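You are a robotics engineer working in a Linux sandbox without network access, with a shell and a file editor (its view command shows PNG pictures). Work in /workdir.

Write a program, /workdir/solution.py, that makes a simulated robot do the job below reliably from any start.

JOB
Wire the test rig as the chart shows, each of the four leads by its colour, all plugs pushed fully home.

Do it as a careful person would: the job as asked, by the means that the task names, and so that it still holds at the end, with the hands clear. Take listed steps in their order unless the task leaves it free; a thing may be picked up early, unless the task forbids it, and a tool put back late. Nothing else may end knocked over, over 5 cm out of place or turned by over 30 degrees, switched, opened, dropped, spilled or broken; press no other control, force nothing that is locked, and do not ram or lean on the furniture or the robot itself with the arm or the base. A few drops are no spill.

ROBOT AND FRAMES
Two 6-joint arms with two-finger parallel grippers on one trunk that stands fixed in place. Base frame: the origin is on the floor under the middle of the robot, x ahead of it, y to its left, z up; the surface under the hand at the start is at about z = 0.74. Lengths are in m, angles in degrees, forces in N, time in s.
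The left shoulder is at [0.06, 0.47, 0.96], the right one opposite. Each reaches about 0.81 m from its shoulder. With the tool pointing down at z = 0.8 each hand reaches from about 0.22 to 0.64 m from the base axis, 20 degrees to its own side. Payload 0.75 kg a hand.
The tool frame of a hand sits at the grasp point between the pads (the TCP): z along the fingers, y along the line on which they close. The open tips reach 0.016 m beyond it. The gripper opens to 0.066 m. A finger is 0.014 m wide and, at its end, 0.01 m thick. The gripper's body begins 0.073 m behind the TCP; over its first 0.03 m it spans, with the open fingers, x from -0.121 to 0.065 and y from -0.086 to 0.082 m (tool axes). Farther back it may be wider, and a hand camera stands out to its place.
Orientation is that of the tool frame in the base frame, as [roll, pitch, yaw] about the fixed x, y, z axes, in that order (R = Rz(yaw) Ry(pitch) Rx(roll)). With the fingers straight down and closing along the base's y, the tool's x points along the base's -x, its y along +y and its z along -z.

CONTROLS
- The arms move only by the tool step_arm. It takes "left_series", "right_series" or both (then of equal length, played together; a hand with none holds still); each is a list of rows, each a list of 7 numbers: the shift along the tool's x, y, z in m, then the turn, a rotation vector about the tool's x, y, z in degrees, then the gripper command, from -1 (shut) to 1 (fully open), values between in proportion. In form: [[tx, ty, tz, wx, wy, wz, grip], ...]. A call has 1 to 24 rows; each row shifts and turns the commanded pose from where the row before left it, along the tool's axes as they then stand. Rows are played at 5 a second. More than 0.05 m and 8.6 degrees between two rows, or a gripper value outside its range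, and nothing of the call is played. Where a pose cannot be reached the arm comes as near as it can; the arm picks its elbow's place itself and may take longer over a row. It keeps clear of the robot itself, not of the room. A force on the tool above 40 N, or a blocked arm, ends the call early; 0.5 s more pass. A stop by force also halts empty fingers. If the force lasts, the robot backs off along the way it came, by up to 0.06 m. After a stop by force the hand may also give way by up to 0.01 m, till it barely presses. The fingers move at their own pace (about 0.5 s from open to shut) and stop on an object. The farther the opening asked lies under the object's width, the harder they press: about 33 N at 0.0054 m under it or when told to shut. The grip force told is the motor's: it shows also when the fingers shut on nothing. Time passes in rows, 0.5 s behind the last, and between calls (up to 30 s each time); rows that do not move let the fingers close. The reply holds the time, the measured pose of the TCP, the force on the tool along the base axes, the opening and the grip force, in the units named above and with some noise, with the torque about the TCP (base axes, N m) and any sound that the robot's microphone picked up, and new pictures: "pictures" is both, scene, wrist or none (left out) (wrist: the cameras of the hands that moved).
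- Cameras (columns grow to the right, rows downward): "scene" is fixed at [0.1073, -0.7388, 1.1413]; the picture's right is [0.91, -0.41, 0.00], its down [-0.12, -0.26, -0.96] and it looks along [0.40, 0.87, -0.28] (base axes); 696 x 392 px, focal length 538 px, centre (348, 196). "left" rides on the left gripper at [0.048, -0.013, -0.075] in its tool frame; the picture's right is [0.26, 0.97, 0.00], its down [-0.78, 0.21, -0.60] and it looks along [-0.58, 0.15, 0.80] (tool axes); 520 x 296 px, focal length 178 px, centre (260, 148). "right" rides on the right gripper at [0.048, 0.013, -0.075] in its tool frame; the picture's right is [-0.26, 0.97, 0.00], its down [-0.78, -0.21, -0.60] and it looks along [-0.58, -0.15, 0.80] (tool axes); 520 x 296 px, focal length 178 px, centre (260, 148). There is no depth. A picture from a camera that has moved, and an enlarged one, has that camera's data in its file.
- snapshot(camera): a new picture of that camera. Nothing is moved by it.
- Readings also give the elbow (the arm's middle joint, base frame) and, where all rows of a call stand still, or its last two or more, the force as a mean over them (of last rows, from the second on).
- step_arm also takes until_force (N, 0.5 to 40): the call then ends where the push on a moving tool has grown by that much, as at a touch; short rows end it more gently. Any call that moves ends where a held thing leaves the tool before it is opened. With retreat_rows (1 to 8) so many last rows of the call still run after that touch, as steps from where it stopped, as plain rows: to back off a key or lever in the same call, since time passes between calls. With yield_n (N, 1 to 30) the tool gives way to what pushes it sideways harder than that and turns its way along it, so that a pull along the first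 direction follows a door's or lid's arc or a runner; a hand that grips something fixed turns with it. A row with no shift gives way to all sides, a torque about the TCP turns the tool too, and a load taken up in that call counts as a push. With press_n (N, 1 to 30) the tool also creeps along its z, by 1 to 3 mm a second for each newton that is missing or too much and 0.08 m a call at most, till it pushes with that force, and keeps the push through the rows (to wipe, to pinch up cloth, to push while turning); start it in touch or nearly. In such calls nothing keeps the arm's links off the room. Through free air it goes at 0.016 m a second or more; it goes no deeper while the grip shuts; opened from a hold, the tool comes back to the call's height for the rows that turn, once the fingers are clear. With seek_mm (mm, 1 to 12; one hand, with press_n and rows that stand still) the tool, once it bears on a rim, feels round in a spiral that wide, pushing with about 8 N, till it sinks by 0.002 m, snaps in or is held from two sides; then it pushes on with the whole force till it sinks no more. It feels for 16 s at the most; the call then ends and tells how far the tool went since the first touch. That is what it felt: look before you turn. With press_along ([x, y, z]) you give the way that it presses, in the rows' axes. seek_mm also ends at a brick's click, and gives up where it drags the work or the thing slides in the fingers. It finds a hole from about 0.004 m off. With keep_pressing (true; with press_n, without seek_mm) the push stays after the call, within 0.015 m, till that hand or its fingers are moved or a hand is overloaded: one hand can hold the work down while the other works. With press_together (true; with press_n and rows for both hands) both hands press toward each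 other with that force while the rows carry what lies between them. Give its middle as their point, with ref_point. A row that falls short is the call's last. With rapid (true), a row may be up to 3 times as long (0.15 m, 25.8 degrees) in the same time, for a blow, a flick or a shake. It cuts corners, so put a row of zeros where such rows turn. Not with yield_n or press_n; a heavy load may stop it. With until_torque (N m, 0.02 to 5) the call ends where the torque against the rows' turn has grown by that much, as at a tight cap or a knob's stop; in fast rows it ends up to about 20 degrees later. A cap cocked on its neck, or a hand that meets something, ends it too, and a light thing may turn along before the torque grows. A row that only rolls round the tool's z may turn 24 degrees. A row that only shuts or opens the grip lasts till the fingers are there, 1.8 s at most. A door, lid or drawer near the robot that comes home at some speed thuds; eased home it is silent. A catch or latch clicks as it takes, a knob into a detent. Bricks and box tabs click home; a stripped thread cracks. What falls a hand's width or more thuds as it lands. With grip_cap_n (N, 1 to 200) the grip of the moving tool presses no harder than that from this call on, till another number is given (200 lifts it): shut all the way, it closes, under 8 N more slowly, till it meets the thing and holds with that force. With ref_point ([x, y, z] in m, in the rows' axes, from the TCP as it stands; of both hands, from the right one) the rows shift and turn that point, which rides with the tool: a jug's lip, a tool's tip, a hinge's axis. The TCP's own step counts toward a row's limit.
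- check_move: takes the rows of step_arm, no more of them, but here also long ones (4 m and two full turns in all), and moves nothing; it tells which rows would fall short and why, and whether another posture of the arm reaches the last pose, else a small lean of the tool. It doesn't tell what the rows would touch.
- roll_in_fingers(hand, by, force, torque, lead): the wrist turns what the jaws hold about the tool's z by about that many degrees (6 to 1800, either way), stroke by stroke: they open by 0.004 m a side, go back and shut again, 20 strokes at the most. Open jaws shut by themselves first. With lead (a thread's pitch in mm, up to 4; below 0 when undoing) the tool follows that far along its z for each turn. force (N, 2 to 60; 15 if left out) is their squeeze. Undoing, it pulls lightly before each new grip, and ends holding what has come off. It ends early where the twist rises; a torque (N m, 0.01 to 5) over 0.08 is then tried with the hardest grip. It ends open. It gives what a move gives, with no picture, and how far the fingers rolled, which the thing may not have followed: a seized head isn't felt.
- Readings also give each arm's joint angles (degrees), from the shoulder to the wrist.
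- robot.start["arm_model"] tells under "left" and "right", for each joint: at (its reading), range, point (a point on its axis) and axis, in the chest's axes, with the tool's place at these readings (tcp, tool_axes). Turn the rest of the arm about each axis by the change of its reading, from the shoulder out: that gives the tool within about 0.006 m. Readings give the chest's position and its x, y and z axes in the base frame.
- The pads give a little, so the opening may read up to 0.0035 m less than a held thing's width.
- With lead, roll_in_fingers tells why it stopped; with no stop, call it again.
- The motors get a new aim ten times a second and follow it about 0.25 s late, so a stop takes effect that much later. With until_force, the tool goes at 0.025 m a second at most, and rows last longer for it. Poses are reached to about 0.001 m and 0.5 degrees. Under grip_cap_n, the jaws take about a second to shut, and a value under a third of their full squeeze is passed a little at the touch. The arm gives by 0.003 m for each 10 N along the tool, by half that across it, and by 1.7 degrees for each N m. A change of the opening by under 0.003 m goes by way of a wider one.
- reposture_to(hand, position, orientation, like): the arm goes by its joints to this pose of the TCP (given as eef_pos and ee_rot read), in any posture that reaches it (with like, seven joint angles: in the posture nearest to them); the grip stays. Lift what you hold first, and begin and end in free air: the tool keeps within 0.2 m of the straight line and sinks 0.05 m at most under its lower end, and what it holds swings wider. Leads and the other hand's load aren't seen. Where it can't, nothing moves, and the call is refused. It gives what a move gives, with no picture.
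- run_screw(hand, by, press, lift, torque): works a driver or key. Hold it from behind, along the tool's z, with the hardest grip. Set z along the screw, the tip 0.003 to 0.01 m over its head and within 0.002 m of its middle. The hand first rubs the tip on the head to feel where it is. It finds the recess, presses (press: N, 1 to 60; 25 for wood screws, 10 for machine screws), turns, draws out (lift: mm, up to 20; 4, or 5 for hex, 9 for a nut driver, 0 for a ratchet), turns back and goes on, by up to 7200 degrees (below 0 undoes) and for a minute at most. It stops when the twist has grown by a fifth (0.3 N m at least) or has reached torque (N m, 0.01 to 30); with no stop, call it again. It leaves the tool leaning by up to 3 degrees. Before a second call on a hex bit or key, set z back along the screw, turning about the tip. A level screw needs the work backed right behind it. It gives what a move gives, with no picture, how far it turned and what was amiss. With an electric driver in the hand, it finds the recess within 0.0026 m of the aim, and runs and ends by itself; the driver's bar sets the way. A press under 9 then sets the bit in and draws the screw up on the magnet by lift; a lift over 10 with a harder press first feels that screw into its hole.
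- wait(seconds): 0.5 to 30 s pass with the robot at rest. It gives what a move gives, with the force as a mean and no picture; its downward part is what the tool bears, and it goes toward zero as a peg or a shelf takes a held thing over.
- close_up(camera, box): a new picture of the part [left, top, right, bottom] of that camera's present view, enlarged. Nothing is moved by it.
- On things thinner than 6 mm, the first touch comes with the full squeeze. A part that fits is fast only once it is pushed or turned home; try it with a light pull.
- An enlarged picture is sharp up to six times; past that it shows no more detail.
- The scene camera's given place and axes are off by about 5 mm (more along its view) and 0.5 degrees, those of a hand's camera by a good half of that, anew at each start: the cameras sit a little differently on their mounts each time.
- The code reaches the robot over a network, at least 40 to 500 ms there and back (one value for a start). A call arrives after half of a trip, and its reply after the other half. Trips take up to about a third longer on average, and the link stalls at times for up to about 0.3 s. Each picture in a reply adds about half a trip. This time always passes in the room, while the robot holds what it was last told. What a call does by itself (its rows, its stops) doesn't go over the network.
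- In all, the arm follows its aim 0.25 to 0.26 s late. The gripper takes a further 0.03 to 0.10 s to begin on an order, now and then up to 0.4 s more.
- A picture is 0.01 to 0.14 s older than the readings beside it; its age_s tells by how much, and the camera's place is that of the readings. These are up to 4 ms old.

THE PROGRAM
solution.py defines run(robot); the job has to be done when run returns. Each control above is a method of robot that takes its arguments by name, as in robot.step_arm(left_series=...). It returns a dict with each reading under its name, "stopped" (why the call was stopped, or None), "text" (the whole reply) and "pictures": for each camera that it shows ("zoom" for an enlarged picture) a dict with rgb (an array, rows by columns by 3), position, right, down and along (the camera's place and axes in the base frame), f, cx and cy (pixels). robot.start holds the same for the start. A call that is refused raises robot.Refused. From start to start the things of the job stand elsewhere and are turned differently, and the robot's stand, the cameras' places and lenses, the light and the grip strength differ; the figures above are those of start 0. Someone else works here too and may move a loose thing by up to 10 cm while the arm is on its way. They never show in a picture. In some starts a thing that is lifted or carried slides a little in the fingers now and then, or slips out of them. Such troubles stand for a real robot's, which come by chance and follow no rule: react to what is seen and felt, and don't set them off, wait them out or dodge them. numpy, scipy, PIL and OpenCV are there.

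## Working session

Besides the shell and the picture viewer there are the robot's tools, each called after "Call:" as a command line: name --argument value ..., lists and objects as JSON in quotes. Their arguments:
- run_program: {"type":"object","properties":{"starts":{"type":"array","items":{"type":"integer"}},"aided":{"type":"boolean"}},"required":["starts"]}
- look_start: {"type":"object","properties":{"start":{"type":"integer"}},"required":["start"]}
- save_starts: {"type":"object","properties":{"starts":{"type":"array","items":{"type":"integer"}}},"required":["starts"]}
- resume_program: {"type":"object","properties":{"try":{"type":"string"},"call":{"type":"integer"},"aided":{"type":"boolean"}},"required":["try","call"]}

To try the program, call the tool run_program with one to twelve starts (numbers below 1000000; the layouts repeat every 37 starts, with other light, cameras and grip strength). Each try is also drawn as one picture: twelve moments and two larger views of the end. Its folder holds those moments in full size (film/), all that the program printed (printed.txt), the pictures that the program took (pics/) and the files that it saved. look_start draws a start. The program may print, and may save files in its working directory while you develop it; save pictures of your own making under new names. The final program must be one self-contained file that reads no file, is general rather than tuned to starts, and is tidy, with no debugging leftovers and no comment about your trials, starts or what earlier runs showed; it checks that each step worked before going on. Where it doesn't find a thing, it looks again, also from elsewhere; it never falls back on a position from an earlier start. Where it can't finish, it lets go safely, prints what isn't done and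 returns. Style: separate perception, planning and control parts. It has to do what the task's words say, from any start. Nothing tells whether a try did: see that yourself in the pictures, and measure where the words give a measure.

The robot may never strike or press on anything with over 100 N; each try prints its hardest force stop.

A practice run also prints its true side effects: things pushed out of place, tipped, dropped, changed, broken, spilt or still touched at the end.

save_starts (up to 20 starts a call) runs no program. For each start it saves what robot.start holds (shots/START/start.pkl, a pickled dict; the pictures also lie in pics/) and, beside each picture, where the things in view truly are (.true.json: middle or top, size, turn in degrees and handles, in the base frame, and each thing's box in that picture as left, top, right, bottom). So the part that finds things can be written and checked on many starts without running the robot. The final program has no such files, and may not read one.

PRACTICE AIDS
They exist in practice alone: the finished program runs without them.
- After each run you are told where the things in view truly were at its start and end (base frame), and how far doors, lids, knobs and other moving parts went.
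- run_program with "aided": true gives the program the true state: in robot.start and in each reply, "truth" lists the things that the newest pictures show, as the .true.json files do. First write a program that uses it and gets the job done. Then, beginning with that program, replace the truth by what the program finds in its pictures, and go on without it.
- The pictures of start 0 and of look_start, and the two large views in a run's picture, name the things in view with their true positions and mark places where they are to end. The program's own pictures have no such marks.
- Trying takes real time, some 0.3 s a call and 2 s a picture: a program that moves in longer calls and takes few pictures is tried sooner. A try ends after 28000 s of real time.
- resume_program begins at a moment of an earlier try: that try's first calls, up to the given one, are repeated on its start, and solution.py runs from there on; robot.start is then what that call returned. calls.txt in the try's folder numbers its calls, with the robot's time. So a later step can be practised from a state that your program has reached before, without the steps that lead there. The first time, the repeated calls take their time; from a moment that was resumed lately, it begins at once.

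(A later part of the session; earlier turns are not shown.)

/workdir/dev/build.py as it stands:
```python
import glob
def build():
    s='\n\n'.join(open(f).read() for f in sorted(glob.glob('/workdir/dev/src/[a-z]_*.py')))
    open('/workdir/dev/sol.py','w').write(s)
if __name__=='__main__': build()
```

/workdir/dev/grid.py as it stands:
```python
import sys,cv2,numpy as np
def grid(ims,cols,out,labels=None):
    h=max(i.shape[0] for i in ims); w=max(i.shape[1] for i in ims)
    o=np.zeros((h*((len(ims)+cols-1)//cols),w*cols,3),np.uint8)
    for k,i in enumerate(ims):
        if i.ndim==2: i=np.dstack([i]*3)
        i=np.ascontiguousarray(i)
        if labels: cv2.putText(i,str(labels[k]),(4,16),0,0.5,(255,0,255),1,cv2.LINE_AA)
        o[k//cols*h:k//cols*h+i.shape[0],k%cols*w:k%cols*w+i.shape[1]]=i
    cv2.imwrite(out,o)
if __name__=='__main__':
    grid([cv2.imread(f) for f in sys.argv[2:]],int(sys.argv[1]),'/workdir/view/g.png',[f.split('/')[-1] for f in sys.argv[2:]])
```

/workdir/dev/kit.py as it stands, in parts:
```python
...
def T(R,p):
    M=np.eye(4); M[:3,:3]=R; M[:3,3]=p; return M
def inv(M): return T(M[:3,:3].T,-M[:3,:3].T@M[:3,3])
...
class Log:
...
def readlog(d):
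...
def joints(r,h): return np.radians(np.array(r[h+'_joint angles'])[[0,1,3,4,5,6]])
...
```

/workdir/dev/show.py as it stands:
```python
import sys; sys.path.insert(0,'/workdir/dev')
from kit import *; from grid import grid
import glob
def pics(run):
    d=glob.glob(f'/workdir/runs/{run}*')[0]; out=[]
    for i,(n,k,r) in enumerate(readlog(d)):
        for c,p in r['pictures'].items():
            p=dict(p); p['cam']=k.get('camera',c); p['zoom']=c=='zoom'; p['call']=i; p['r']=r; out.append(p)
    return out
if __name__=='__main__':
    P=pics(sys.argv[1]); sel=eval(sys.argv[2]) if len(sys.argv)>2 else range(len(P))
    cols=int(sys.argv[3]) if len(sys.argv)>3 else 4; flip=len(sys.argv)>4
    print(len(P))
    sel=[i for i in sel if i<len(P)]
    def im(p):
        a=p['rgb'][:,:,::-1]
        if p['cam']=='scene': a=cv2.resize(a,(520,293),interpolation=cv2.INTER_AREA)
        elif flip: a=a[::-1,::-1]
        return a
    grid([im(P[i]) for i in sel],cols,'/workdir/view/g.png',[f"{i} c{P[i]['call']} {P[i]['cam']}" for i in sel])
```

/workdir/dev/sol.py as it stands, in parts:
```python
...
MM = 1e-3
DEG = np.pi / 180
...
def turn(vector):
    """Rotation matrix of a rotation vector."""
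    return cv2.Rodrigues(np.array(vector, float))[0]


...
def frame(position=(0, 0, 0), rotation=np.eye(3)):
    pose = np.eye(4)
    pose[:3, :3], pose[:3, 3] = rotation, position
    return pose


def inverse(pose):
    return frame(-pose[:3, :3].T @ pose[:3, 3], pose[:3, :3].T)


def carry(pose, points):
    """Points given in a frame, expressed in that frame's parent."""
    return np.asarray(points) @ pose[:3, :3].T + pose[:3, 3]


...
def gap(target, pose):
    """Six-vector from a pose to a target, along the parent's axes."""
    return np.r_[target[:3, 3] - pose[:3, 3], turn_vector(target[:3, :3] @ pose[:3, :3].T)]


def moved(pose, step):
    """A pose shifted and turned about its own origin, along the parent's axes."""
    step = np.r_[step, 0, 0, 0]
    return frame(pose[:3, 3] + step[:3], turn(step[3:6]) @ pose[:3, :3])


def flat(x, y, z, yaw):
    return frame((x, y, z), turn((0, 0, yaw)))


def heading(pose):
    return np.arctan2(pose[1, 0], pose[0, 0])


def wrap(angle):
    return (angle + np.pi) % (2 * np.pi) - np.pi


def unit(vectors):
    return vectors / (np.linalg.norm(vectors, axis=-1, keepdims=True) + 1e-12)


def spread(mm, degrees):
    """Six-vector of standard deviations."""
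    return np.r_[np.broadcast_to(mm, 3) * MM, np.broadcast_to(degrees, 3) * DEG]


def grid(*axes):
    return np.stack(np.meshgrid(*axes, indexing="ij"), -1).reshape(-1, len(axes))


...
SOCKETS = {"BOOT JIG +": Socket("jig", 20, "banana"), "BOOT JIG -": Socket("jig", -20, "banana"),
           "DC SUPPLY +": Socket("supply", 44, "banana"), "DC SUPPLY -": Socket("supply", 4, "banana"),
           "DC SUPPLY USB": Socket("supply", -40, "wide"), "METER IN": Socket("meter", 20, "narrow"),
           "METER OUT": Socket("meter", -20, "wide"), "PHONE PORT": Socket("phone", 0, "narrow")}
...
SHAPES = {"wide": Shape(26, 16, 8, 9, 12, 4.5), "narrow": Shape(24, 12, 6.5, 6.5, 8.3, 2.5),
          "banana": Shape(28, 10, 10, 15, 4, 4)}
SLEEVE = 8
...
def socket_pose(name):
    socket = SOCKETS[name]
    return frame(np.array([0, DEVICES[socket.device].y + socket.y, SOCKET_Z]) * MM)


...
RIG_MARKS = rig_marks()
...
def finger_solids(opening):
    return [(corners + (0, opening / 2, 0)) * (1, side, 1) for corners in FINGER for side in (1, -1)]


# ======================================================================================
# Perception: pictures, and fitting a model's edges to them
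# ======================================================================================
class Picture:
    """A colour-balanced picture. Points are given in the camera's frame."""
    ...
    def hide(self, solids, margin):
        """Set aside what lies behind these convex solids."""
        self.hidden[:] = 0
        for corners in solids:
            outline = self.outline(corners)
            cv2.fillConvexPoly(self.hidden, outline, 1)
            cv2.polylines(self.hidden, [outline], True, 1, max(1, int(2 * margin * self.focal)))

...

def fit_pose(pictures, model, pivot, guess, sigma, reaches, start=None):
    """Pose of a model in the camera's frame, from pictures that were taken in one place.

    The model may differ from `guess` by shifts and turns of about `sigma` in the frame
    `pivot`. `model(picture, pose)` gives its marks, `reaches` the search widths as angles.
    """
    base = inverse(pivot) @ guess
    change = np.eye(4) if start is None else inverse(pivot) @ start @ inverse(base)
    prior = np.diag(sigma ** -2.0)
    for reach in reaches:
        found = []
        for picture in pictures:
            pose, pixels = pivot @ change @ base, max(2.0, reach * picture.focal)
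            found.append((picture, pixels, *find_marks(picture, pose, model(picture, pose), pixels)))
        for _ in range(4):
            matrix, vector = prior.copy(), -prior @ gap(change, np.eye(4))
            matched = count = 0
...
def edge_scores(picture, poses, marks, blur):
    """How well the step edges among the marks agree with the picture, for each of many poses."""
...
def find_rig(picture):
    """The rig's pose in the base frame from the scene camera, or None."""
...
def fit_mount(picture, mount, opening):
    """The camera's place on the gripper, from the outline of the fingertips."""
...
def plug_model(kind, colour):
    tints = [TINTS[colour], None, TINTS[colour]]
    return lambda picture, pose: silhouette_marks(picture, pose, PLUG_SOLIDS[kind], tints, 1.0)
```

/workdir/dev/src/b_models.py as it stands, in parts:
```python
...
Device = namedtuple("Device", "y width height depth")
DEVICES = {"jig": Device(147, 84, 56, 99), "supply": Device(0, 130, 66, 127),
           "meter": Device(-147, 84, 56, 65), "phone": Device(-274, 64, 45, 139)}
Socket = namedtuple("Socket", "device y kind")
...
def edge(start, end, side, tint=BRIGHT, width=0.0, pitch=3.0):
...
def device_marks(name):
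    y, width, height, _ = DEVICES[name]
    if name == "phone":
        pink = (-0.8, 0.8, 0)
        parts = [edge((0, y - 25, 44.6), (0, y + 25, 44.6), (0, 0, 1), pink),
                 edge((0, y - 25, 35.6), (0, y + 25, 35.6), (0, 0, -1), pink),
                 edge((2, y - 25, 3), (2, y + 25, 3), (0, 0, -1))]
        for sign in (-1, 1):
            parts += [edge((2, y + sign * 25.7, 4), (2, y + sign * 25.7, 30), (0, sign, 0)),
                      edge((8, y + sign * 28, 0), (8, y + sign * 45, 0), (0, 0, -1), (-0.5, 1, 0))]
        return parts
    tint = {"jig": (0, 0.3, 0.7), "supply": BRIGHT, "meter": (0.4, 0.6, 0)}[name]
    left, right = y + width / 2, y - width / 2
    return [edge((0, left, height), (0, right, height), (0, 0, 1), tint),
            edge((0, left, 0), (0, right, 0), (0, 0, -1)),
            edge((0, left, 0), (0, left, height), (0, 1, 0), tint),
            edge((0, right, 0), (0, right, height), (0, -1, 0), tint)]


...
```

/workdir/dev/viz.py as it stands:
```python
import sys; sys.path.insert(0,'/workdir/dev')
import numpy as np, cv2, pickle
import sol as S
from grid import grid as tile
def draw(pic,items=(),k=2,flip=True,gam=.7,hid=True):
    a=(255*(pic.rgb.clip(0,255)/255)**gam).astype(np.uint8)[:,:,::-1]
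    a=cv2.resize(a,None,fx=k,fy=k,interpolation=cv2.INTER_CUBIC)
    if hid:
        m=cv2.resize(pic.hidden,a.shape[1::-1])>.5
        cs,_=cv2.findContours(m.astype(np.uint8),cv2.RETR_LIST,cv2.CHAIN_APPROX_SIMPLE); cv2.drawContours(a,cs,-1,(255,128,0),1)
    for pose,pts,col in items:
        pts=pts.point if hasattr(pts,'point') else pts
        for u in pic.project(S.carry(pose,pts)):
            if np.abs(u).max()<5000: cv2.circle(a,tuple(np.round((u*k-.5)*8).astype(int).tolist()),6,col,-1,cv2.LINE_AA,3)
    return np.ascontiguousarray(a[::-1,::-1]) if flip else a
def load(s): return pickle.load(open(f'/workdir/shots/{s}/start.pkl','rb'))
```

View /workdir/view/g.png

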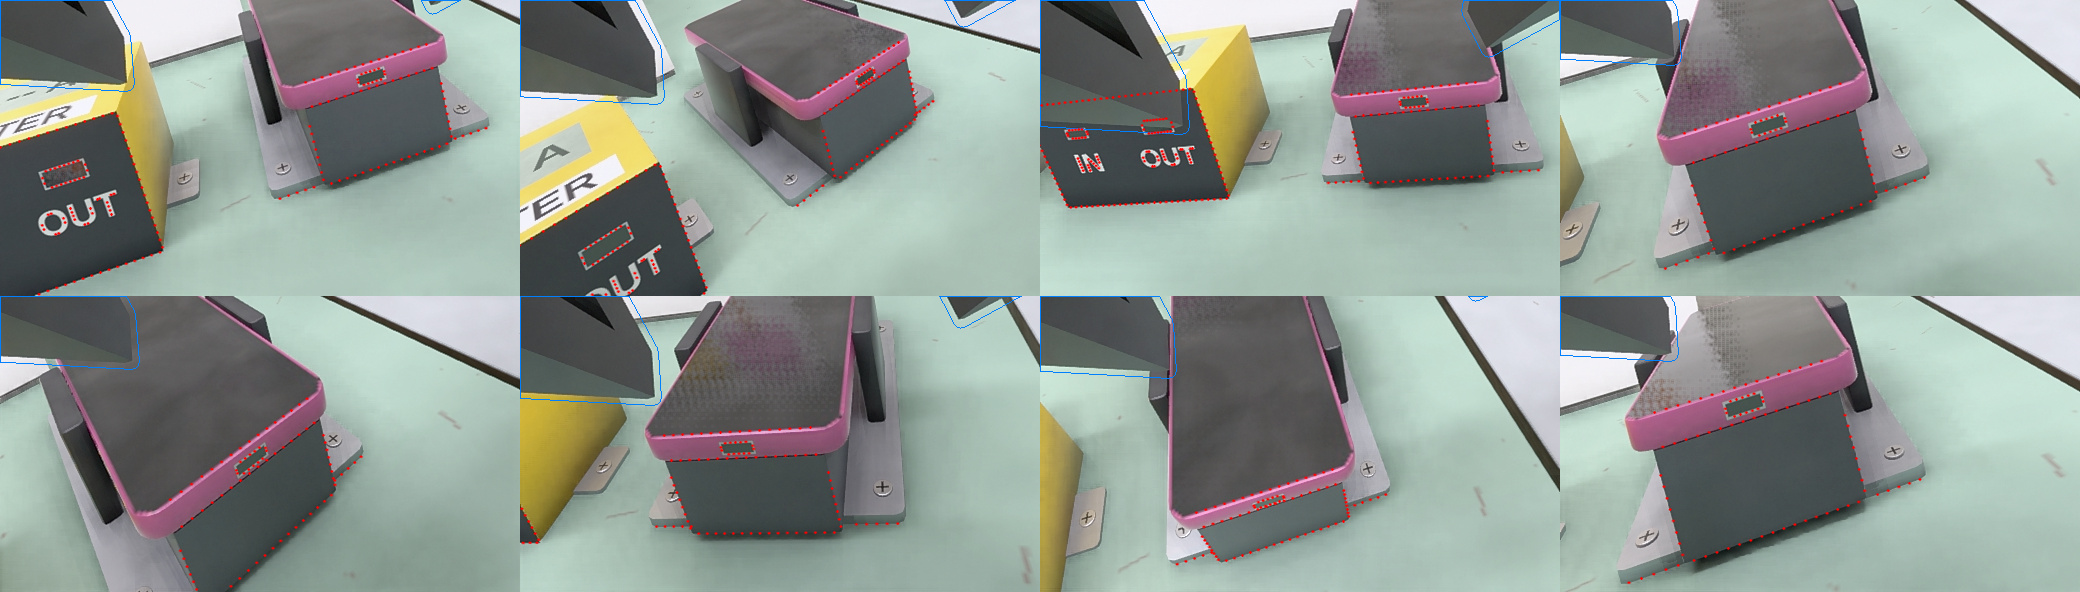

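```bash
cd /workdir/dev/src; python - <<'E'
s=open('b_models.py').read()
s=s.replace('Device(147,','Device(145,').replace('Device(-147,','Device(-146,').replace('Device(-274,','Device(-275,')
s=s.replace('edge((0, y - 25, 44.6), (0, y + 25, 44.6)','edge((1.5, y - 25, 44.8), (1.5, y + 25, 44.8)').replace('edge((0, y - 25, 35.6), (0, y + 25, 35.6)','edge((0.6, y - 25, 35.6), (0.6, y + 25, 35.6)')
s=s.replace('edge((2, y - 25, 3), (2, y + 25, 3)','edge((0.7, y - 25, 3.2), (0.7, y + 25, 3.2)').replace('edge((2, y + sign * 25.7, 4), (2, y + sign * 25.7, 30)','edge((1, y + sign * 25.5, 4), (1, y + sign * 25.5, 30)').replace('edge((8, y + sign * 28, 0), (8, y + sign * 45, 0)','edge((6, y + sign * 28, 0), (6, y + sign * 45, 0)')
open('b_models.py','w').write(s)
E
cd /workdir; python dev/build.py; python dev/ba3.py | cut -c1-40,560-; cat > /tmp/a.py <<'E'
import sys,time; sys.path.insert(0,'/workdir/dev')
from viz import *; from kit import Kin,joints
np.set_printoptions(precision=2,suppress=True,linewidth=190)
V=pickle.load(open('dev/ba3.pkl','rb')); rig=S.flat(.454,.060,.74,0)
for h in S.HANDS:
    W=[w for w in V if w['h']==h and w['share']>.6]; k=Kin(W[0]['st'],h)
    E=np.array([S.gap(rig@S.inverse(w['pose'])@w['m'],w['tool']) for w in W]); sc=np.r_[[1e3]*3,[57.3*2]*3]
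    def B(w,kind):
        J=k.fk(joints(w['r'],h))[1]; R=w['tool'][:3,:3]; Z=np.zeros((3,3)); I=np.eye(3)
        tool=np.block([[R,Z],[Z,R]]); base=np.eye(6); p=w['tool'][:3,3]-k.pt[0]
        bb=np.block([[I,-np.cross(I,p)*-1],[Z,I]])
        wc=w['tool'][:3,3]-.1*R[:,2]; g=np.array([-(J[:3,j]+np.cross(J[3:,j],wc-w['tool'][:3,3]))[2] for j in range(6)])
        return np.hstack([{'J':J,'t':tool,'b':base,'p':base[:,:3],'B':bb,'g':J*g}[c] for c in kind])
    for kind in('b','t','tb','Jp','Jt','Jtp','JB','Jgp','Jgtp'):
        A=np.concatenate([B(w,kind)*sc[:,None] for w in W]); y=(E*sc).ravel(); x=np.linalg.solve(A.T@A+np.eye(A.shape[1])*300,A.T@y); r=(y-A@x).reshape(-1,6)
        print(h,kind,r.std(0)/[1,1,1,2,2,2],x*57.3 if kind in('Jp','Jtp','Jgp') else '')
E
python /tmp/a.py
```

```text
[[ 0.06  0.15  0.  ]
 [ 0.    0.   -0.  ]
 [-0.04 -0.02 -0.  ]
 [-0.19 -0.2   0.  ]]
jig0 [0.   0.   0.02]; jig1 [-0.   -0.  .14 -0.    0.17]; phone1 [0.01 0.   0.18]; phone2 [-0.08 -0.    0.06]; phone3 [-0.18 -0.36  0.  ]; phone4 [ 0.34 -0.   -0.28]; phone5 [-0.17  0.38 -0.  ]; phone6 [ 0.25 -0.   -0.16]; PHONE PORT [-0.   -0.    0.16]; 
left b [2.45 2.93 2.01 0.27 1.07 0.57] 
left t [2.93 2.98 1.67 0.78 1.07 0.66] 
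left tb [2.41 2.86 1.68 0.19 0.97 0.48] 
left Jp [1.46 0.51 1.08 0.12 0.37 0.2 ] [ 0.78  1.03 -1.09 -2.43  1.59 -2.14  0.13 -0.03  0.19]
left Jt [1.31 0.63 1.13 0.13 0.34 0.16] 
left Jtp [1.09 0.55 1.04 0.14 0.28 0.18] [ 0.91  0.51 -0.56 -2.48  1.87 -0.99 -0.05  0.13 -0.26  0.11 -0.03  1.02  0.33 -0.26 -0.15]
left JB [0.83 0.65 0.57 0.18 0.34 0.24] 
left Jgp [1.26 0.55 0.76 0.11 0.38 0.18] [ 0.83  1.97 -0.67 -2.55  1.79 -2.04  0.   -0.97 -3.34  1.4   1.18  0.    0.07  0.03  0.28]
left Jgtp [1.03 0.49 0.84 0.13 0.28 0.2 ] 
right b [5.23 2.41 3.11 0.8  1.47 1.19] 
right t [4.84 3.02 2.5  0.63 1.44 0.78] 
right tb [2.46 2.49 2.3  0.49 1.42 0.75] 
right Jp [1.21 0.99 1.2  0.13 1.2  0.31] [ 0.11 -0.16  0.72 -0.46 -2.81  1.41 -0.4  -0.06  0.1 ]
right Jt [1.2  1.25 1.25 0.19 1.13 0.25] 
right Jtp [1.12 0.97 1.28 0.18 1.13 0.26] [ 0.08 -0.04  0.84 -0.47 -2.59  0.66 -0.03 -0.08 -0.13 -0.47 -0.25  0.8  -0.35  0.1   0.06]
right JB [1.12 0.98 1.07 0.18 1.14 0.29] 
right Jgp [1.14 0.88 1.22 0.15 1.19 0.3 ] [ 0.16 -0.3   1.49 -0.53 -2.72  1.5   0.    0.4  -3.41 -0.16 -1.4  -0.   -0.41 -0.08  0.08]
right Jgtp [1.09 0.84 1.31 0.19 1.11 0.25] 
```

```bash
cd /workdir; python - <<'E'
import sys; sys.path.insert(0,'dev')
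from kit import *
import re
L=open('runs/006_start0/printed.txt').read().splitlines()
for j in range(6):
    rows=[l for l in L if l.startswith('j%d'%j)]
    a=[[np.array(x.split(),float) for x in re.findall(r'\[(.*?)\]',l)] for l in rows]
    print(j,'c',' '.join('%5.2f'%r[2][j] for r in a)); print('  q',' '.join('%5.2f'%r[3][j] for r in a))
print([l[-60:] for l in L if l.startswith('w')])
lg=readlog('runs/006_start0'); print(lg[5][2]['text']); print(lg[0][2]['arm_model']['right']['range'])
E
```

```text
0 c  0.25  0.50  0.75  1.00  1.25  1.50  1.25  1.00  0.75  0.50  0.25  0.00 -0.25 -0.50 -0.75 -1.00 -1.25 -1.00 -0.75 -0.50 -0.25  0.00
  q  0.01  0.48  0.55  0.75  0.92  1.13  1.16  1.12  1.04  0.62  0.57  0.23 -0.03 -0.44 -0.71 -0.75 -0.98 -1.03 -0.92 -0.39 -0.27 -0.16
1 c  0.25  0.50  0.75  1.00  1.25  1.50  1.25  1.00  0.75  0.50  0.25  0.00 -0.25 -0.50 -0.75 -1.00 -1.25 -1.00 -0.75 -0.50 -0.25  0.00
  q -0.27 -0.26 -0.07 -0.06  0.16  0.34  0.49  0.33  0.52  0.51  0.53  0.30  0.52  0.51  0.48  0.28  0.24  0.23  0.22  0.23 -0.03 -0.05
2 c  0.25  0.50  0.75  1.00  1.25  1.50  1.25  1.00  0.75  0.50  0.25  0.00 -0.25 -0.50 -0.75 -1.00 -1.25 -1.00 -0.75 -0.50 -0.25  0.00
  q -0.48 -0.79  0.09 -0.35 -0.31 -0.33 -0.29 -0.22  0.21  0.00 -0.38 -0.40 -0.97 -1.04 -1.50 -1.85 -2.19 -2.20 -1.51 -1.57 -1.15 -1.07
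3 c  0.25  0.50  0.75  1.00  1.25  1.50  1.25  1.00  0.75  0.50  0.25  0.00 -0.25 -0.50 -0.75 -1.00 -1.25 -1.00 -0.75 -0.50 -0.25  0.00
  q  1.00  0.97  1.07  1.35  1.34  2.23  2.09  2.11  1.16  0.99  0.98  0.85  0.62  0.45  0.25 -0.37 -0.37 -0.34 -0.22  0.04  0.20  0.33
4 c  0.25  0.50  0.75  1.00  1.25  1.50  1.25  1.00  0.75  0.50  0.25  0.00 -0.25 -0.50 -0.75 -1.00 -1.25 -1.00 -0.75 -0.50 -0.25  0.00
  q  1.29  1.26  1.43  2.07  2.10  2.06  2.99  2.32  2.12  1.57  1.52  1.51  0.54  0.54  0.61  0.62  0.07 -0.01  0.06  0.08  0.72  0.72
5 c  0.25  0.50  0.75  1.00  1.25  1.50  1.25  1.00  0.75  0.50  0.25  0.00 -0.25 -0.50 -0.75 -1.00 -1.25 -1.00 -0.75 -0.50 -0.25  0.00
  q -0.70 -0.59 -0.60 -0.41  0.33  0.51  0.51  0.54  0.11  0.09 -0.18 -0.18 -0.63 -0.50 -0.64 -1.41 -1.84 -1.84 -2.09 -2.10 -1.30 -0.79
['. 0. 0. 0. 0.] q [ 0.07  0.01 -0.69  0.56  0.87 -0.81] 105.4', '. 0. 0. 0. 0.] q [ 0.02  0.01 -0.81  0.65  0.89 -0.88] 108.2', '. 0. 0. 0. 0.] q [ 0.03  0.19 -0.69  0.43  0.76 -0.59] 111.0', '. 0. 0. 0. 0.] q [ 0.    0.17 -0.71  0.47  0.73 -0.58] 113.8', '. 0. 0. 0. 0.] q [-0.01  0.17 -0.77  0.51  0.77 -0.64] 116.6']
t: 7.9
left_eef_pos: [0.3291, 0.33, 0.9795]
left_ee_rot: [179.7, -0.8, -179.9]
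left_contact_force: [3.0, -2.1, 0.1]
left_torque: [0.11, 0.06, 0.0]
left_gripper_width: 0.0657
left_gripper_force: 0.0
left_joint angles: [27.4, -7.7, 0.0, 114.3, 0.2, 74.2, 27.4]
left_elbow: [0.0775, 0.459, 1.2642]
right_eef_pos: [0.4088, -0.0696, 0.8058]
right_ee_rot: [179.6, 30.3, -180.0]
right_contact_force: [-3.4, -5.0, 0.5]
right_torque: [0.1, -0.01, 0.06]
right_gripper_width: 0.0661
right_gripper_force: 0.0
right_joint angles: [58.0, 37.8, 0.0, 89.4, -39.0, 42.4, 84.9]
right_elbow: [0.1829, -0.2737, 1.161]
right joints allow a turn about the tool's z of: [90.0, -260.0]
chest position: [0.0, -0.0012, 0.9603]
chest axes: [[1.0, 0.0, 0.0], [0.0, 1.0, 0.0], [0.0, 0.0, 1.0]]
[[-175.0, 175.0], [-104.0, 70.0], [0.0, 0.0], [2.0, 178.0], [-175.0, 175.0], [-105.0, 126.0], [-175.0, 175.0]]
```

```bash
cd /workdir/dev/src; cat > k_kinematics.py <<'E'
# ======================================================================================
# Planning: what an arm can reach, and where it truly is
# ======================================================================================

MOVING_JOINTS = [0, 1, 3, 4, 5, 6]
FINGERS_DOWN = np.diag([-1.0, 1.0, -1.0])


def tool_axes(yaw, lean):
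    """Fingers down, leaning forward by `lean` along the heading `yaw`."""
    return turn((0, 0, yaw)) @ turn((0, -lean, 0)) @ FINGERS_DOWN


def angle_about(axis, start, end):
    start, end = start - axis * (start @ axis), end - axis * (end @ axis)
    return np.arctan2(axis @ np.cross(start, end), start @ end)


class Kinematics:
    def __init__(self, start, side):
        model, chest = start["arm_model"][side], np.array([0, 0, start["chest position"][2]])
        self.rest, self.limits = (np.array(model[key])[MOVING_JOINTS] * DEG for key in ("at", "range"))
        self.points = np.array(model["point"])[MOVING_JOINTS] + chest
        self.axes = unit(np.array(model["axis"])[MOVING_JOINTS])
        self.tool = frame(model["tcp"] + chest, Rotation.from_matrix(np.array(model["tool_axes"]).T).as_matrix())

    def jacobian(self, joints):
        pose, axes, points = np.eye(4), [], []
        for axis, point, angle in zip(self.axes, self.points, joints - self.rest):
            axes.append(pose[:3, :3] @ axis)
            points.append(carry(pose, point))
            rotation = turn(axis * angle)
            pose = pose @ frame(point - rotation @ point, rotation)
        return np.c_[np.cross(axes, (pose @ self.tool)[:3, 3] - points), axes].T

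    def joints(self, pose):
        """Joint angles for a tool pose, elbow up and wrist unflipped; None beyond the arm's length."""
        shoulder, elbow, wrist = self.points[[1, 2, 4]]
        axes, change = self.axes, np.zeros(6)
        reach = carry(pose @ inverse(self.tool), wrist) - shoulder
        upper, fore = elbow - shoulder, wrist - elbow
        bend = (reach @ reach - upper @ upper - fore @ fore) / (2 * np.linalg.norm(upper) * np.linalg.norm(fore))
        if abs(bend) > 1:
            return None
        change[0] = angle_about(axes[0], wrist - shoulder, reach)
        change[2] = np.arccos(bend) - angle_about(axes[2], upper, fore)
        swing, fold = turn(axes[0] * change[0]), turn(axes[2] * change[2])
        change[1] = angle_about(axes[1], upper + fold @ fore, swing.T @ reach)
        left = (swing @ turn(axes[1] * change[1]) @ fold).T @ pose[:3, :3] @ self.tool[:3, :3].T
        pointing = self.tool[:3, 2]
        change[3] = angle_about(axes[3], pointing, left @ pointing)
        change[4] = np.arccos(np.clip(left @ pointing @ unit(fore), -1, 1)) - np.arccos(pointing @ unit(fore))
        left = (turn(axes[3] * change[3]) @ turn(axes[4] * change[4])).T @ left
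        change[5] = angle_about(axes[5], axes[4], left @ axes[4])
        return wrap(self.rest + change)

    def margin(self, pose):
        """How far a pose is from joint limits, a straight elbow and a straight wrist, as an angle."""
        joints = self.joints(pose)
        if joints is None:
            return -1.0
        return min((joints - self.limits[:, 0]).min(), (self.limits[:, 1] - joints).min(),
                   joints[2] - 12 * DEG, joints[4] - 12 * DEG)


class Calibration:
    """Kalman estimate of where the tool truly is in the rig's frame, given its reading.

    States: six joint offsets, the error of the rig's place and heading, and a six-vector
    for what is left, which fades as the tool travels.
    """
    LEFTOVER = spread(1.5, 0.7) ** 2

    def __init__(self, kinematics, rig):
        self.kinematics, self.rig = kinematics, rig
        self.state, self.last = np.zeros(16), None
        self.covariance = np.diag(np.r_[np.array([0.8, 1, 1, 2.2, 2.2, 2.2]) * DEG, 10 * MM, 10 * MM, 3 * MM,
                                        0.7 * DEG, np.sqrt(self.LEFTOVER)] ** 2)

    def memory(self, reading):
        if self.last is None:
            return 0.0
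        return 0.9 * np.exp(-np.linalg.norm(gap(reading, self.last) / spread(200, 40)))

    def effect(self, reading):
        joints = self.kinematics.joints(reading)
        jacobian = self.kinematics.jacobian(self.kinematics.rest if joints is None else joints)
        about_rig = np.r_[np.cross((0, 0, 1), reading[:3, 3] - self.rig[:3, 3]), 0, 0, 1]
        return np.c_[jacobian, np.eye(6)[:, :3], about_rig, np.eye(6)]

    def forecast(self, reading):
        kept = np.r_[np.ones(10), np.full(6, self.memory(reading))]
        fresh = np.diag(np.r_[np.zeros(10), self.LEFTOVER] * (1 - kept ** 2))
        return self.state * kept, self.covariance * np.outer(kept, kept) + fresh

    def true_pose(self, reading):
        return inverse(self.rig) @ moved(reading, self.effect(reading) @ self.forecast(reading)[0])

    def uncertainty(self, reading):
        effect = self.effect(reading)
        return effect @ self.forecast(reading)[1] @ effect.T

    def reading_for(self, pose):
        reading = self.rig @ pose
        for _ in range(3):
            reading = moved(reading, gap(self.rig @ pose, self.rig @ self.true_pose(reading)))
        return reading

    def update(self, reading, pose, remaining):
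        """Take in a pose that was fitted with `uncertainty` as its prior; `remaining` is the fit's covariance."""
        effect, before = self.effect(reading), self.uncertainty(reading)
        state, covariance = self.forecast(reading)
        gain = covariance @ effect.T @ np.linalg.inv(before)
        self.state = state + gain @ (gap(self.rig @ pose, reading) - effect @ state)
        self.covariance, self.last = covariance - gain @ (before - remaining) @ gain.T, reading
E
cat > m_arm.py <<'E'
# ======================================================================================
# Control: one arm and its camera
# ======================================================================================

FULL_OPENING = 0.066


def read_pose(reply, side):
    return frame(reply[side + "_eef_pos"],
                 Rotation.from_euler("xyz", reply[side + "_ee_rot"], degrees=True).as_matrix())


def between(start, end, step, angle):
    """Poses on the straight way from one pose to another, without the first."""
    way = gap(end, start)
    count = int(max(np.linalg.norm(way[:3]) / step, np.linalg.norm(way[3:]) / angle)) + 1
    return [moved(start, way * (k + 1) / count) for k in range(count)]


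class Arm:
    """Moves one hand. Targets are true poses in the rig's frame."""

    def __init__(self, robot, side, rig):
        self.robot, self.side, self.reply = robot, side, robot.start
        self.kinematics = Kinematics(robot.start, side)
        self.calibration = Calibration(self.kinematics, rig)
        self.aim, self.grip = self.reading, 1.0

    @property
    def reading(self):
        return read_pose(self.reply, self.side)

    @property
    def pose(self):
        return self.calibration.true_pose(self.reading)

    @property
    def opening(self):
        return self.reply[self.side + "_gripper_width"]

    def margin(self, pose):
        return self.kinematics.margin(self.calibration.reading_for(pose))

    def play(self, aims, **options):
        """Send the commanded pose through `aims`. False if the arm was stopped or fell short."""
        for first in range(0, len(aims), 24):
            rows = []
            for aim in aims[first:first + 24]:
                step = gap(inverse(self.aim) @ aim, np.eye(4))
                rows.append([*step[:3].tolist(), *(step[3:] / DEG).tolist(), self.grip])
                self.aim = aim
            self.reply = self.robot.step_arm(**{self.side + "_series": rows, "pictures": "none", **options})
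            if self.reply["stopped"] or any("out of reach" in key for key in self.reply):
                self.aim = self.reading
                return False
        return True

    def travel(self, *targets, step=0.03, **options):
        aims = [self.aim]
        for target in targets:
            aims += between(aims[-1], self.calibration.reading_for(target), step, 7 * DEG)
        return self.play(aims[1:], **options)

    def settle(self, target, tolerance, point=(0, 0, 0), tries=10):
        """Work off the joints' friction until `point` of the tool is within tolerance of its target."""
        offset = frame(point)
        for _ in range(tries):
            miss = gap(self.calibration.reading_for(target) @ offset, self.reading @ offset)
            if (np.abs(miss) < tolerance).all():
                return True
            aim = moved(self.aim @ offset, 0.7 * miss) @ inverse(offset)
            if not self.play(between(self.aim, aim, 0.01, 4 * DEG)):
                break
        return False

    def set_opening(self, opening):
        self.grip = float(np.clip(2 * opening / FULL_OPENING - 1, -1, 1))
        self.play([self.aim])


class Eye:
    """The camera on a hand."""

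    def __init__(self, arm):
        self.arm, self.gains = arm, 1.0
        picture = Picture(arm.robot.start["pictures"][arm.side])
        self.mount = inverse(arm.reading) @ picture.given_pose
        self.size, self.focal, self.centre = picture.size, picture.focal, picture.centre

    @property
    def pose(self):
        return self.arm.pose @ self.mount

    def take(self, data):
        picture = Picture(data, self.gains)
        picture.hide([carry(inverse(self.mount), corners) for corners in finger_solids(self.arm.opening)], 0.012)
        return picture

    def wide(self):
        self.arm.play([self.arm.aim], pictures="wrist")
        return self.take(self.arm.reply["pictures"][self.arm.side])

    def close(self, point, zoom):
        """An enlarged picture round a point that is given in the camera's frame."""
        half = self.size / zoom / 2
        middle = np.clip(point[:2] / point[2] * self.focal + self.centre, half, self.size - half)
        box = np.round(np.r_[middle - half, middle + half]).astype(int).tolist()
        return self.take(self.arm.robot.close_up(camera=self.arm.side, box=box)["pictures"]["zoom"])

    def calibrate_mount(self):
        for zoom in (1.5, 2.5):
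            picture = self.close(carry(inverse(self.mount), (0, 0, 0.008)), zoom)
            picture.hidden[:] = 0
            fit = fit_mount(picture, self.mount, self.arm.opening)
            self.mount = inverse(fit.pose)
        return fit.share > 0.6

    def locate(self, pictures, search=False):
        """Correct the arm's calibration by the rig as it shows in these pictures."""
        arm, reading = self.arm, self.arm.reading
        guess, prior = inverse(self.pose), arm.calibration.uncertainty(reading)
        pivot, start = guess @ frame(arm.pose[:3, 3]), None
        if search:
            turns = grid(*[np.arange(-9, 9.1, 1.5) * DEG] * 3)
            poses = np.array([pivot @ frame(rotation=turn(vector)) @ inverse(pivot) @ guess for vector in turns])
            start = poses[edge_scores(pictures[0], poses, RIG_MARKS, 2.5).argmax()]
        reaches = (0.05, 0.04, 0.03, 0.02, 0.012, 0.007, 0.004)
        fit = fit_pose(pictures, lambda *_: RIG_MARKS, pivot, guess, prior, reaches, start)
        if fit.share > 0.5 and fit.count > 60:
            arm.calibration.update(reading, inverse(self.mount @ fit.pose), fit.covariance)
        return fit
E
python - <<'E'
s=open('c_fit.py').read()
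s=s.replace("def fit_pose(pictures, model, pivot, guess, sigma, reaches, start=None):","def fit_pose(pictures, model, pivot, guess, doubt, reaches, start=None):")
s=s.replace("""by shifts and turns of about `sigma` in the frame
    `pivot`. `model(picture, pose)` gives its marks, `reaches` the search widths as angles.""","""by shifts and turns in the frame `pivot`; `doubt` is
    their spread or covariance. `model(picture, pose)` gives its marks, `reaches` the search
    widths as angles.""")
s=s.replace("prior = np.diag(sigma ** -2.0)","prior = np.linalg.inv(doubt if doubt.ndim == 2 else np.diag(doubt ** 2))")
open('c_fit.py','w').write(s)
E
cd /workdir; python dev/build.py
cat > dev/exp.py <<'E'
import sys; sys.path.insert(0,'/workdir/dev')
from sol import *
import kit
np.set_printoptions(precision=1,suppress=True,linewidth=190)
U=np.r_[[1e3]*3,[57.3]*3]
def say(r,skip=('joint','elbow','chest','allow','left_')):
    print(' | '.join(l for l in r['text'].splitlines() if not any(k in l for k in skip)))
def true_plug(t,rig):
    kind='banana' if 'banana' in t['name'] else t['name'].split()[1]; sh=SHAPES[kind]
    yaw=wrap((t['yaw']+90)*DEG); yaw=yaw if abs(yaw)<np.pi/2 else wrap(yaw+np.pi)
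    return inverse(rig)@flat(*t['centre'][:2],.74+sh.height/2000,yaw)@frame((((sh.length+SLEEVE+sh.nose)/2-sh.nose)*MM,0,0))
def grasp_pose(P,kind,lean,back=None):
    sh=SHAPES[kind]; back=sh.length/2+2 if back is None else back
    p=carry(P,(-back*MM,0,0)); p[2]=(8.9*np.sin(lean)+15.3*np.cos(lean))*MM
    return frame(p,tool_axes(heading(P),lean))
def setup(robot,sides):
    rig=find_rig(Picture(robot.start['pictures']['scene'])); out={}
    for h in sides:
        a=Arm(robot,h,rig); e=Eye(a); s=1 if h=='left' else -1
        a.grip=0; a.travel(frame((-.10,s*.12-.03,.13),tool_axes(0,30*DEG)))
        print('mount',e.calibrate_mount(),e.mount[:3,3]*1e3); a.set_opening(.066)
        f=e.locate([e.wide()],True); print('loc',f.share,f.count,a.calibration.state*57.3); out[h]=a,e
    return rig,out
def pick_up(a,e,P,kind,colour,lean,back=None):
    G=grasp_pose(P,kind,lean,back); a.grip=2*(SHAPES[kind].width+16)/66-1
    H=moved(G,(-.02*np.cos(heading(P)),-.02*np.sin(heading(P)),.035)); a.travel(H); a.settle(H,spread(4,2))
    w=e.wide(); f=e.locate([w]); print('loc',f.share,f.count)
    g=inverse(e.pose)@P; z=e.close(carry(g,(-.012,0,0)),3.5)
    f=fit_pose([z],plug_model(kind,colour),g,g,spread((8,8,1.5),(1,1,6)),(.08,.06,.04,.02,.01,.005)); print('plug',f.share,gap(e.pose@f.pose,P)*U); P=e.pose@f.pose
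    G=grasp_pose(P,kind,lean,back); H=moved(G,(0,0,.012)); a.travel(H); a.settle(H,spread((1.5,1.5,3),1.5))
    for k in range(10):
        a.play([moved(a.aim,(0,0,-.003))]); print(' down',gap(a.pose,G)*U,(a.aim-a.reading)[2,3].round(4),a.reply[a.side+'_contact_force'])
        if k>3 and (a.aim-a.reading)[2,3]<-.008: break
    e.wide(); a.set_opening(0); print('shut',a.opening,a.reply[a.side+'_gripper_force'],gap(a.pose,G)*U); held=inverse(a.pose)@P
    a.travel(moved(a.pose,(0,0,.03)),step=.01)
    return in_hand(a,e,held,kind,colour)
def in_hand(a,e,held,kind,colour):
    e.wide(); g=inverse(e.mount)@held; z=e.close(carry(g,(-.012,0,0)),3.5)
    f=fit_pose([z],plug_model(kind,colour),g,g,spread((4,2,3),(2,8,2)),(.05,.04,.03,.02,.01,.005)); new=e.mount@f.pose
    print('held',f.share,f.count,gap(inverse(held)@new,np.eye(4))*U,new[:3,3]*1e3,a.opening); return new
def align(a,e,held,name,standoff,n=2):
    kind=SOCKETS[name].kind; tip=held@frame((SHAPES[kind].nose*MM,0,0))
    G=socket_pose(name)@frame((-standoff,0,0))@inverse(tip); a.travel(G,step=.015)
    for k in range(n):
        ok=a.settle(G,spread((2,.8,.8),1.5),tip[:3,3]); w=e.wide(); z=e.close(carry(inverse(e.pose)@socket_pose(name),(0,0,-.012)),3)
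        f=e.locate([w,z]); print('align',ok,round(f.share,2),f.count,gap(a.pose@tip,socket_pose(name))*U)
    a.settle(G,spread((2,.8,.8),1.5),tip[:3,3]); print('  ',gap(a.pose@tip,socket_pose(name))*U)
    return tip
def truth(r,colour): print([(t['name'],t['centre'],t['yaw'],t['tilt']) for t in r.get('truth',[]) if colour in t['name'] and 'plug' in t['name']])
E
cat > solution.py <<'E'
import sys; sys.path.insert(0,'/workdir/dev')
from exp import *
def run(robot):
    robot=kit.Log(robot); tr=robot.start['truth']; tr=tr['things'] if isinstance(tr,dict) else tr
    rig,o=setup(robot,['right']); a,e=o['right']
    P=true_plug([t for t in tr if t['name']=='orange wide plug'][0],rig)
    held=pick_up(a,e,P,'wide','orange',30*DEG); name='METER OUT'
    tip=align(a,e,held,name,.008); held=in_hand(a,e,held,'wide','orange'); tip=align(a,e,held,name,.003,1)
    d=(a.pose[:3,:3].T@[1,0,0]).tolist()
    a.play([a.aim]*3,press_n=15,press_along=d,seek_mm=4); say(a.reply); print(gap(a.pose@tip,socket_pose(name))*U)
    e.wide(); in_hand(a,e,held,'wide','orange'); say(a.reply)
    a.set_opening(.03); print(gap(a.pose@tip,socket_pose(name))*U); a.play([moved(a.aim,(-.01,0,.02))]); e.wide(); e.close(carry(inverse(e.pose)@socket_pose(name),(-.01,0,0)),3)
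    a.travel(moved(a.pose,(-.05,0,.08))); e.wide(); robot.snapshot(camera='scene')
E
```

```text
(no output)
```

Call:
run_program --starts '[0]' --aided true

```text
start 0: the program ran to its end; ended at 109 s after 91 calls; force stops 0; side effects: none; picture: runs/007_start0/film.png
truly, at the start (base frame, m): red test lead middle [0.322, 0.224, 0.743]; red banana plug middle [0.403, 0.304, 0.745], turned -62.0 degrees; red banana plug middle [0.433, 0.247, 0.745], turned -62.0 degrees; black test lead middle [0.28, 0.035, 0.743]; black banana plug middle [0.355, 0.121, 0.745], turned -58.0 degrees; black banana plug middle [0.391, 0.067, 0.745], turned -57.0 degrees; white test lead middle [0.229, 0.05, 0.775]; white wide plug middle [0.325, 0.071, 0.744], turned -98.0 degrees; white narrow plug middle [0.323, 0.0, 0.744], turned -101.0 degrees; orange test lead middle [0.269, -0.094, 0.742]; orange wide plug middle [0.381, -0.074, 0.744], turned -91.0 degrees; orange narrow plug middle [0.369, -0.13, 0.743], turned -90.0 degrees; black contact bar middle [0.385, 0.44, 0.751], turned -90.0 degrees; yellow torch module middle [0.45, 0.44, 0.751], turned -90.0 degrees; small mid-frame middle [0.371, -0.436, 0.754], turned -90.0 degrees; green charger board middle [0.385, 0.51, 0.755], turned -90.0 degrees
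truly, at the end (base frame, m): red test lead middle [0.322, 0.224, 0.743]; red banana plug middle [0.403, 0.304, 0.745], turned -62.0 degrees; red banana plug middle [0.433, 0.247, 0.745], turned -62.0 degrees; black test lead middle [0.28, 0.035, 0.743]; black banana plug middle [0.355, 0.121, 0.745], turned -58.0 degrees; black banana plug middle [0.391, 0.067, 0.745], turned -57.0 degrees; white test lead middle [0.23, 0.051, 0.775]; white wide plug middle [0.328, 0.071, 0.744], turned -99.0 degrees; white narrow plug middle [0.325, 0.0, 0.744], turned -102.0 degrees; orange test lead middle [0.389, -0.071, 0.761]; orange wide plug middle [0.506, -0.095, 0.8], turned -108.0 degrees; orange narrow plug middle [0.435, -0.171, 0.743], turned -132.0 degrees; wiring chart middle [0.717, 0.034, 0.873], turned -89.0 degrees; black contact bar middle [0.385, 0.44, 0.751], turned -90.0 degrees; yellow torch module middle [0.45, 0.44, 0.751], turned -90.0 degrees; yellow-banded battery middle [0.517, -0.436, 0.753], turned -90.0 degrees
mount True [ 47.4  12.4 -77.3]
loc 0.9655172413793104 560 [ 0.5  0.2  0.1 -0.9 -3.2  1.6 -0.8 -0.2 -0.1 -0.1 -0.  -0.  -0.   0.4 -0.6  0. ]
loc 0.9333333333333333 196
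plug 0.8865979381443299 [-4.2  5.6 -2.6 -0.3 -0.2  0.9]
 down [-0.4 -0.3 10.7  0.3 -0.1 -0.1] -0.0052 [-2.7, -2.8, 3.0]
 down [ 1.   0.5  7.4  0.3 -0.1 -0.2] -0.0049 [-2.6, -2.9, 2.7]
 down [ 0.5  0.2  4.6  0.2 -0.1  0.1] -0.0051 [-2.2, -3.8, 2.2]
 down [-0.5 -0.3  1.6  0.2 -0.1  0.1] -0.0052 [-1.9, -3.1, 2.4]
 down [-1.4  0.4 -2.1  0.2 -0.1  0.1] -0.0045 [-2.1, -3.6, 2.6]
 down [-0.6  1.3 -2.8  0.4  0.   0. ] -0.0068 [-4.1, -5.0, 5.2]
 down [-0.5  1.7 -2.9  0.3 -0.1 -0.1] -0.0097 [-7.0, -8.0, 10.2]
shut 0.0153 33.4 [ 1.7  1.5 -3.   0.5 -0.2  0.1]
held 0.6666666666666666 28 [ 0.9  1.1  0.4  0.5 -0.3 -0.2] [-5.8 -0.5 18.3] 0.0153
align True 0.81 287 [-7.   1.8  1.   0.1 -0.   0.5]
align False 0.8 282 [-7.4 -1.2  0.2 -0.1  0.   0.1]
   [-9.5 -0.2 -0.   0.   0.2 -0.1]
held 0.5116279069767442 22 [ 1.  -2.1 -1.3  0.2 -4.8  0.1] [-5.9 -2.5 19.8] 0.0152
align False 0.78 275 [-1.3 -2.1 -1.  -0.2 -0.3 -0.5]
   [-3.3 -0.4 -0.1 -0.2  0.  -0.3]
t: 98.4 | right_eef_pos: [0.5157, -0.0995, 0.819] | right_ee_rot: [-178.5, 24.5, 179.9] | right_contact_force: [-4.6, -3.3, 0.5] | right_mean force: [-7.72, -2.96, 0.58] | right_torque: [0.03, -0.08, 0.0] | right_gripper_width: 0.0147 | right_gripper_force: 32.8 | the right tool went since the first touch: [0.078, 0.0033, 0.0152]
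[81.1  6.2 22.9  1.1 -1.3 -0.4]
held 0.36585365853658536 15 [-1.8  0.7  0.1 -0.3 -0.4 -0.9] [-4.2 -1.9 19.1] 0.0147
t: 100.6 | right_eef_pos: [0.5159, -0.0995, 0.8189] | right_ee_rot: [-178.5, 24.5, 179.9] | right_contact_force: [-3.1, -4.4, -0.1] | right_mean force: [-3.16, -3.35, 0.8] | right_torque: [0.04, -0.03, 0.05] | right_gripper_width: 0.0147 | right_gripper_force: 32.7
[80.9  6.6 22.4  1.2 -1.  -0.4]
```

```bash
cd /workdir; python dev/show.py 007 "range(5,30)" 5 f
```

```text
26
```

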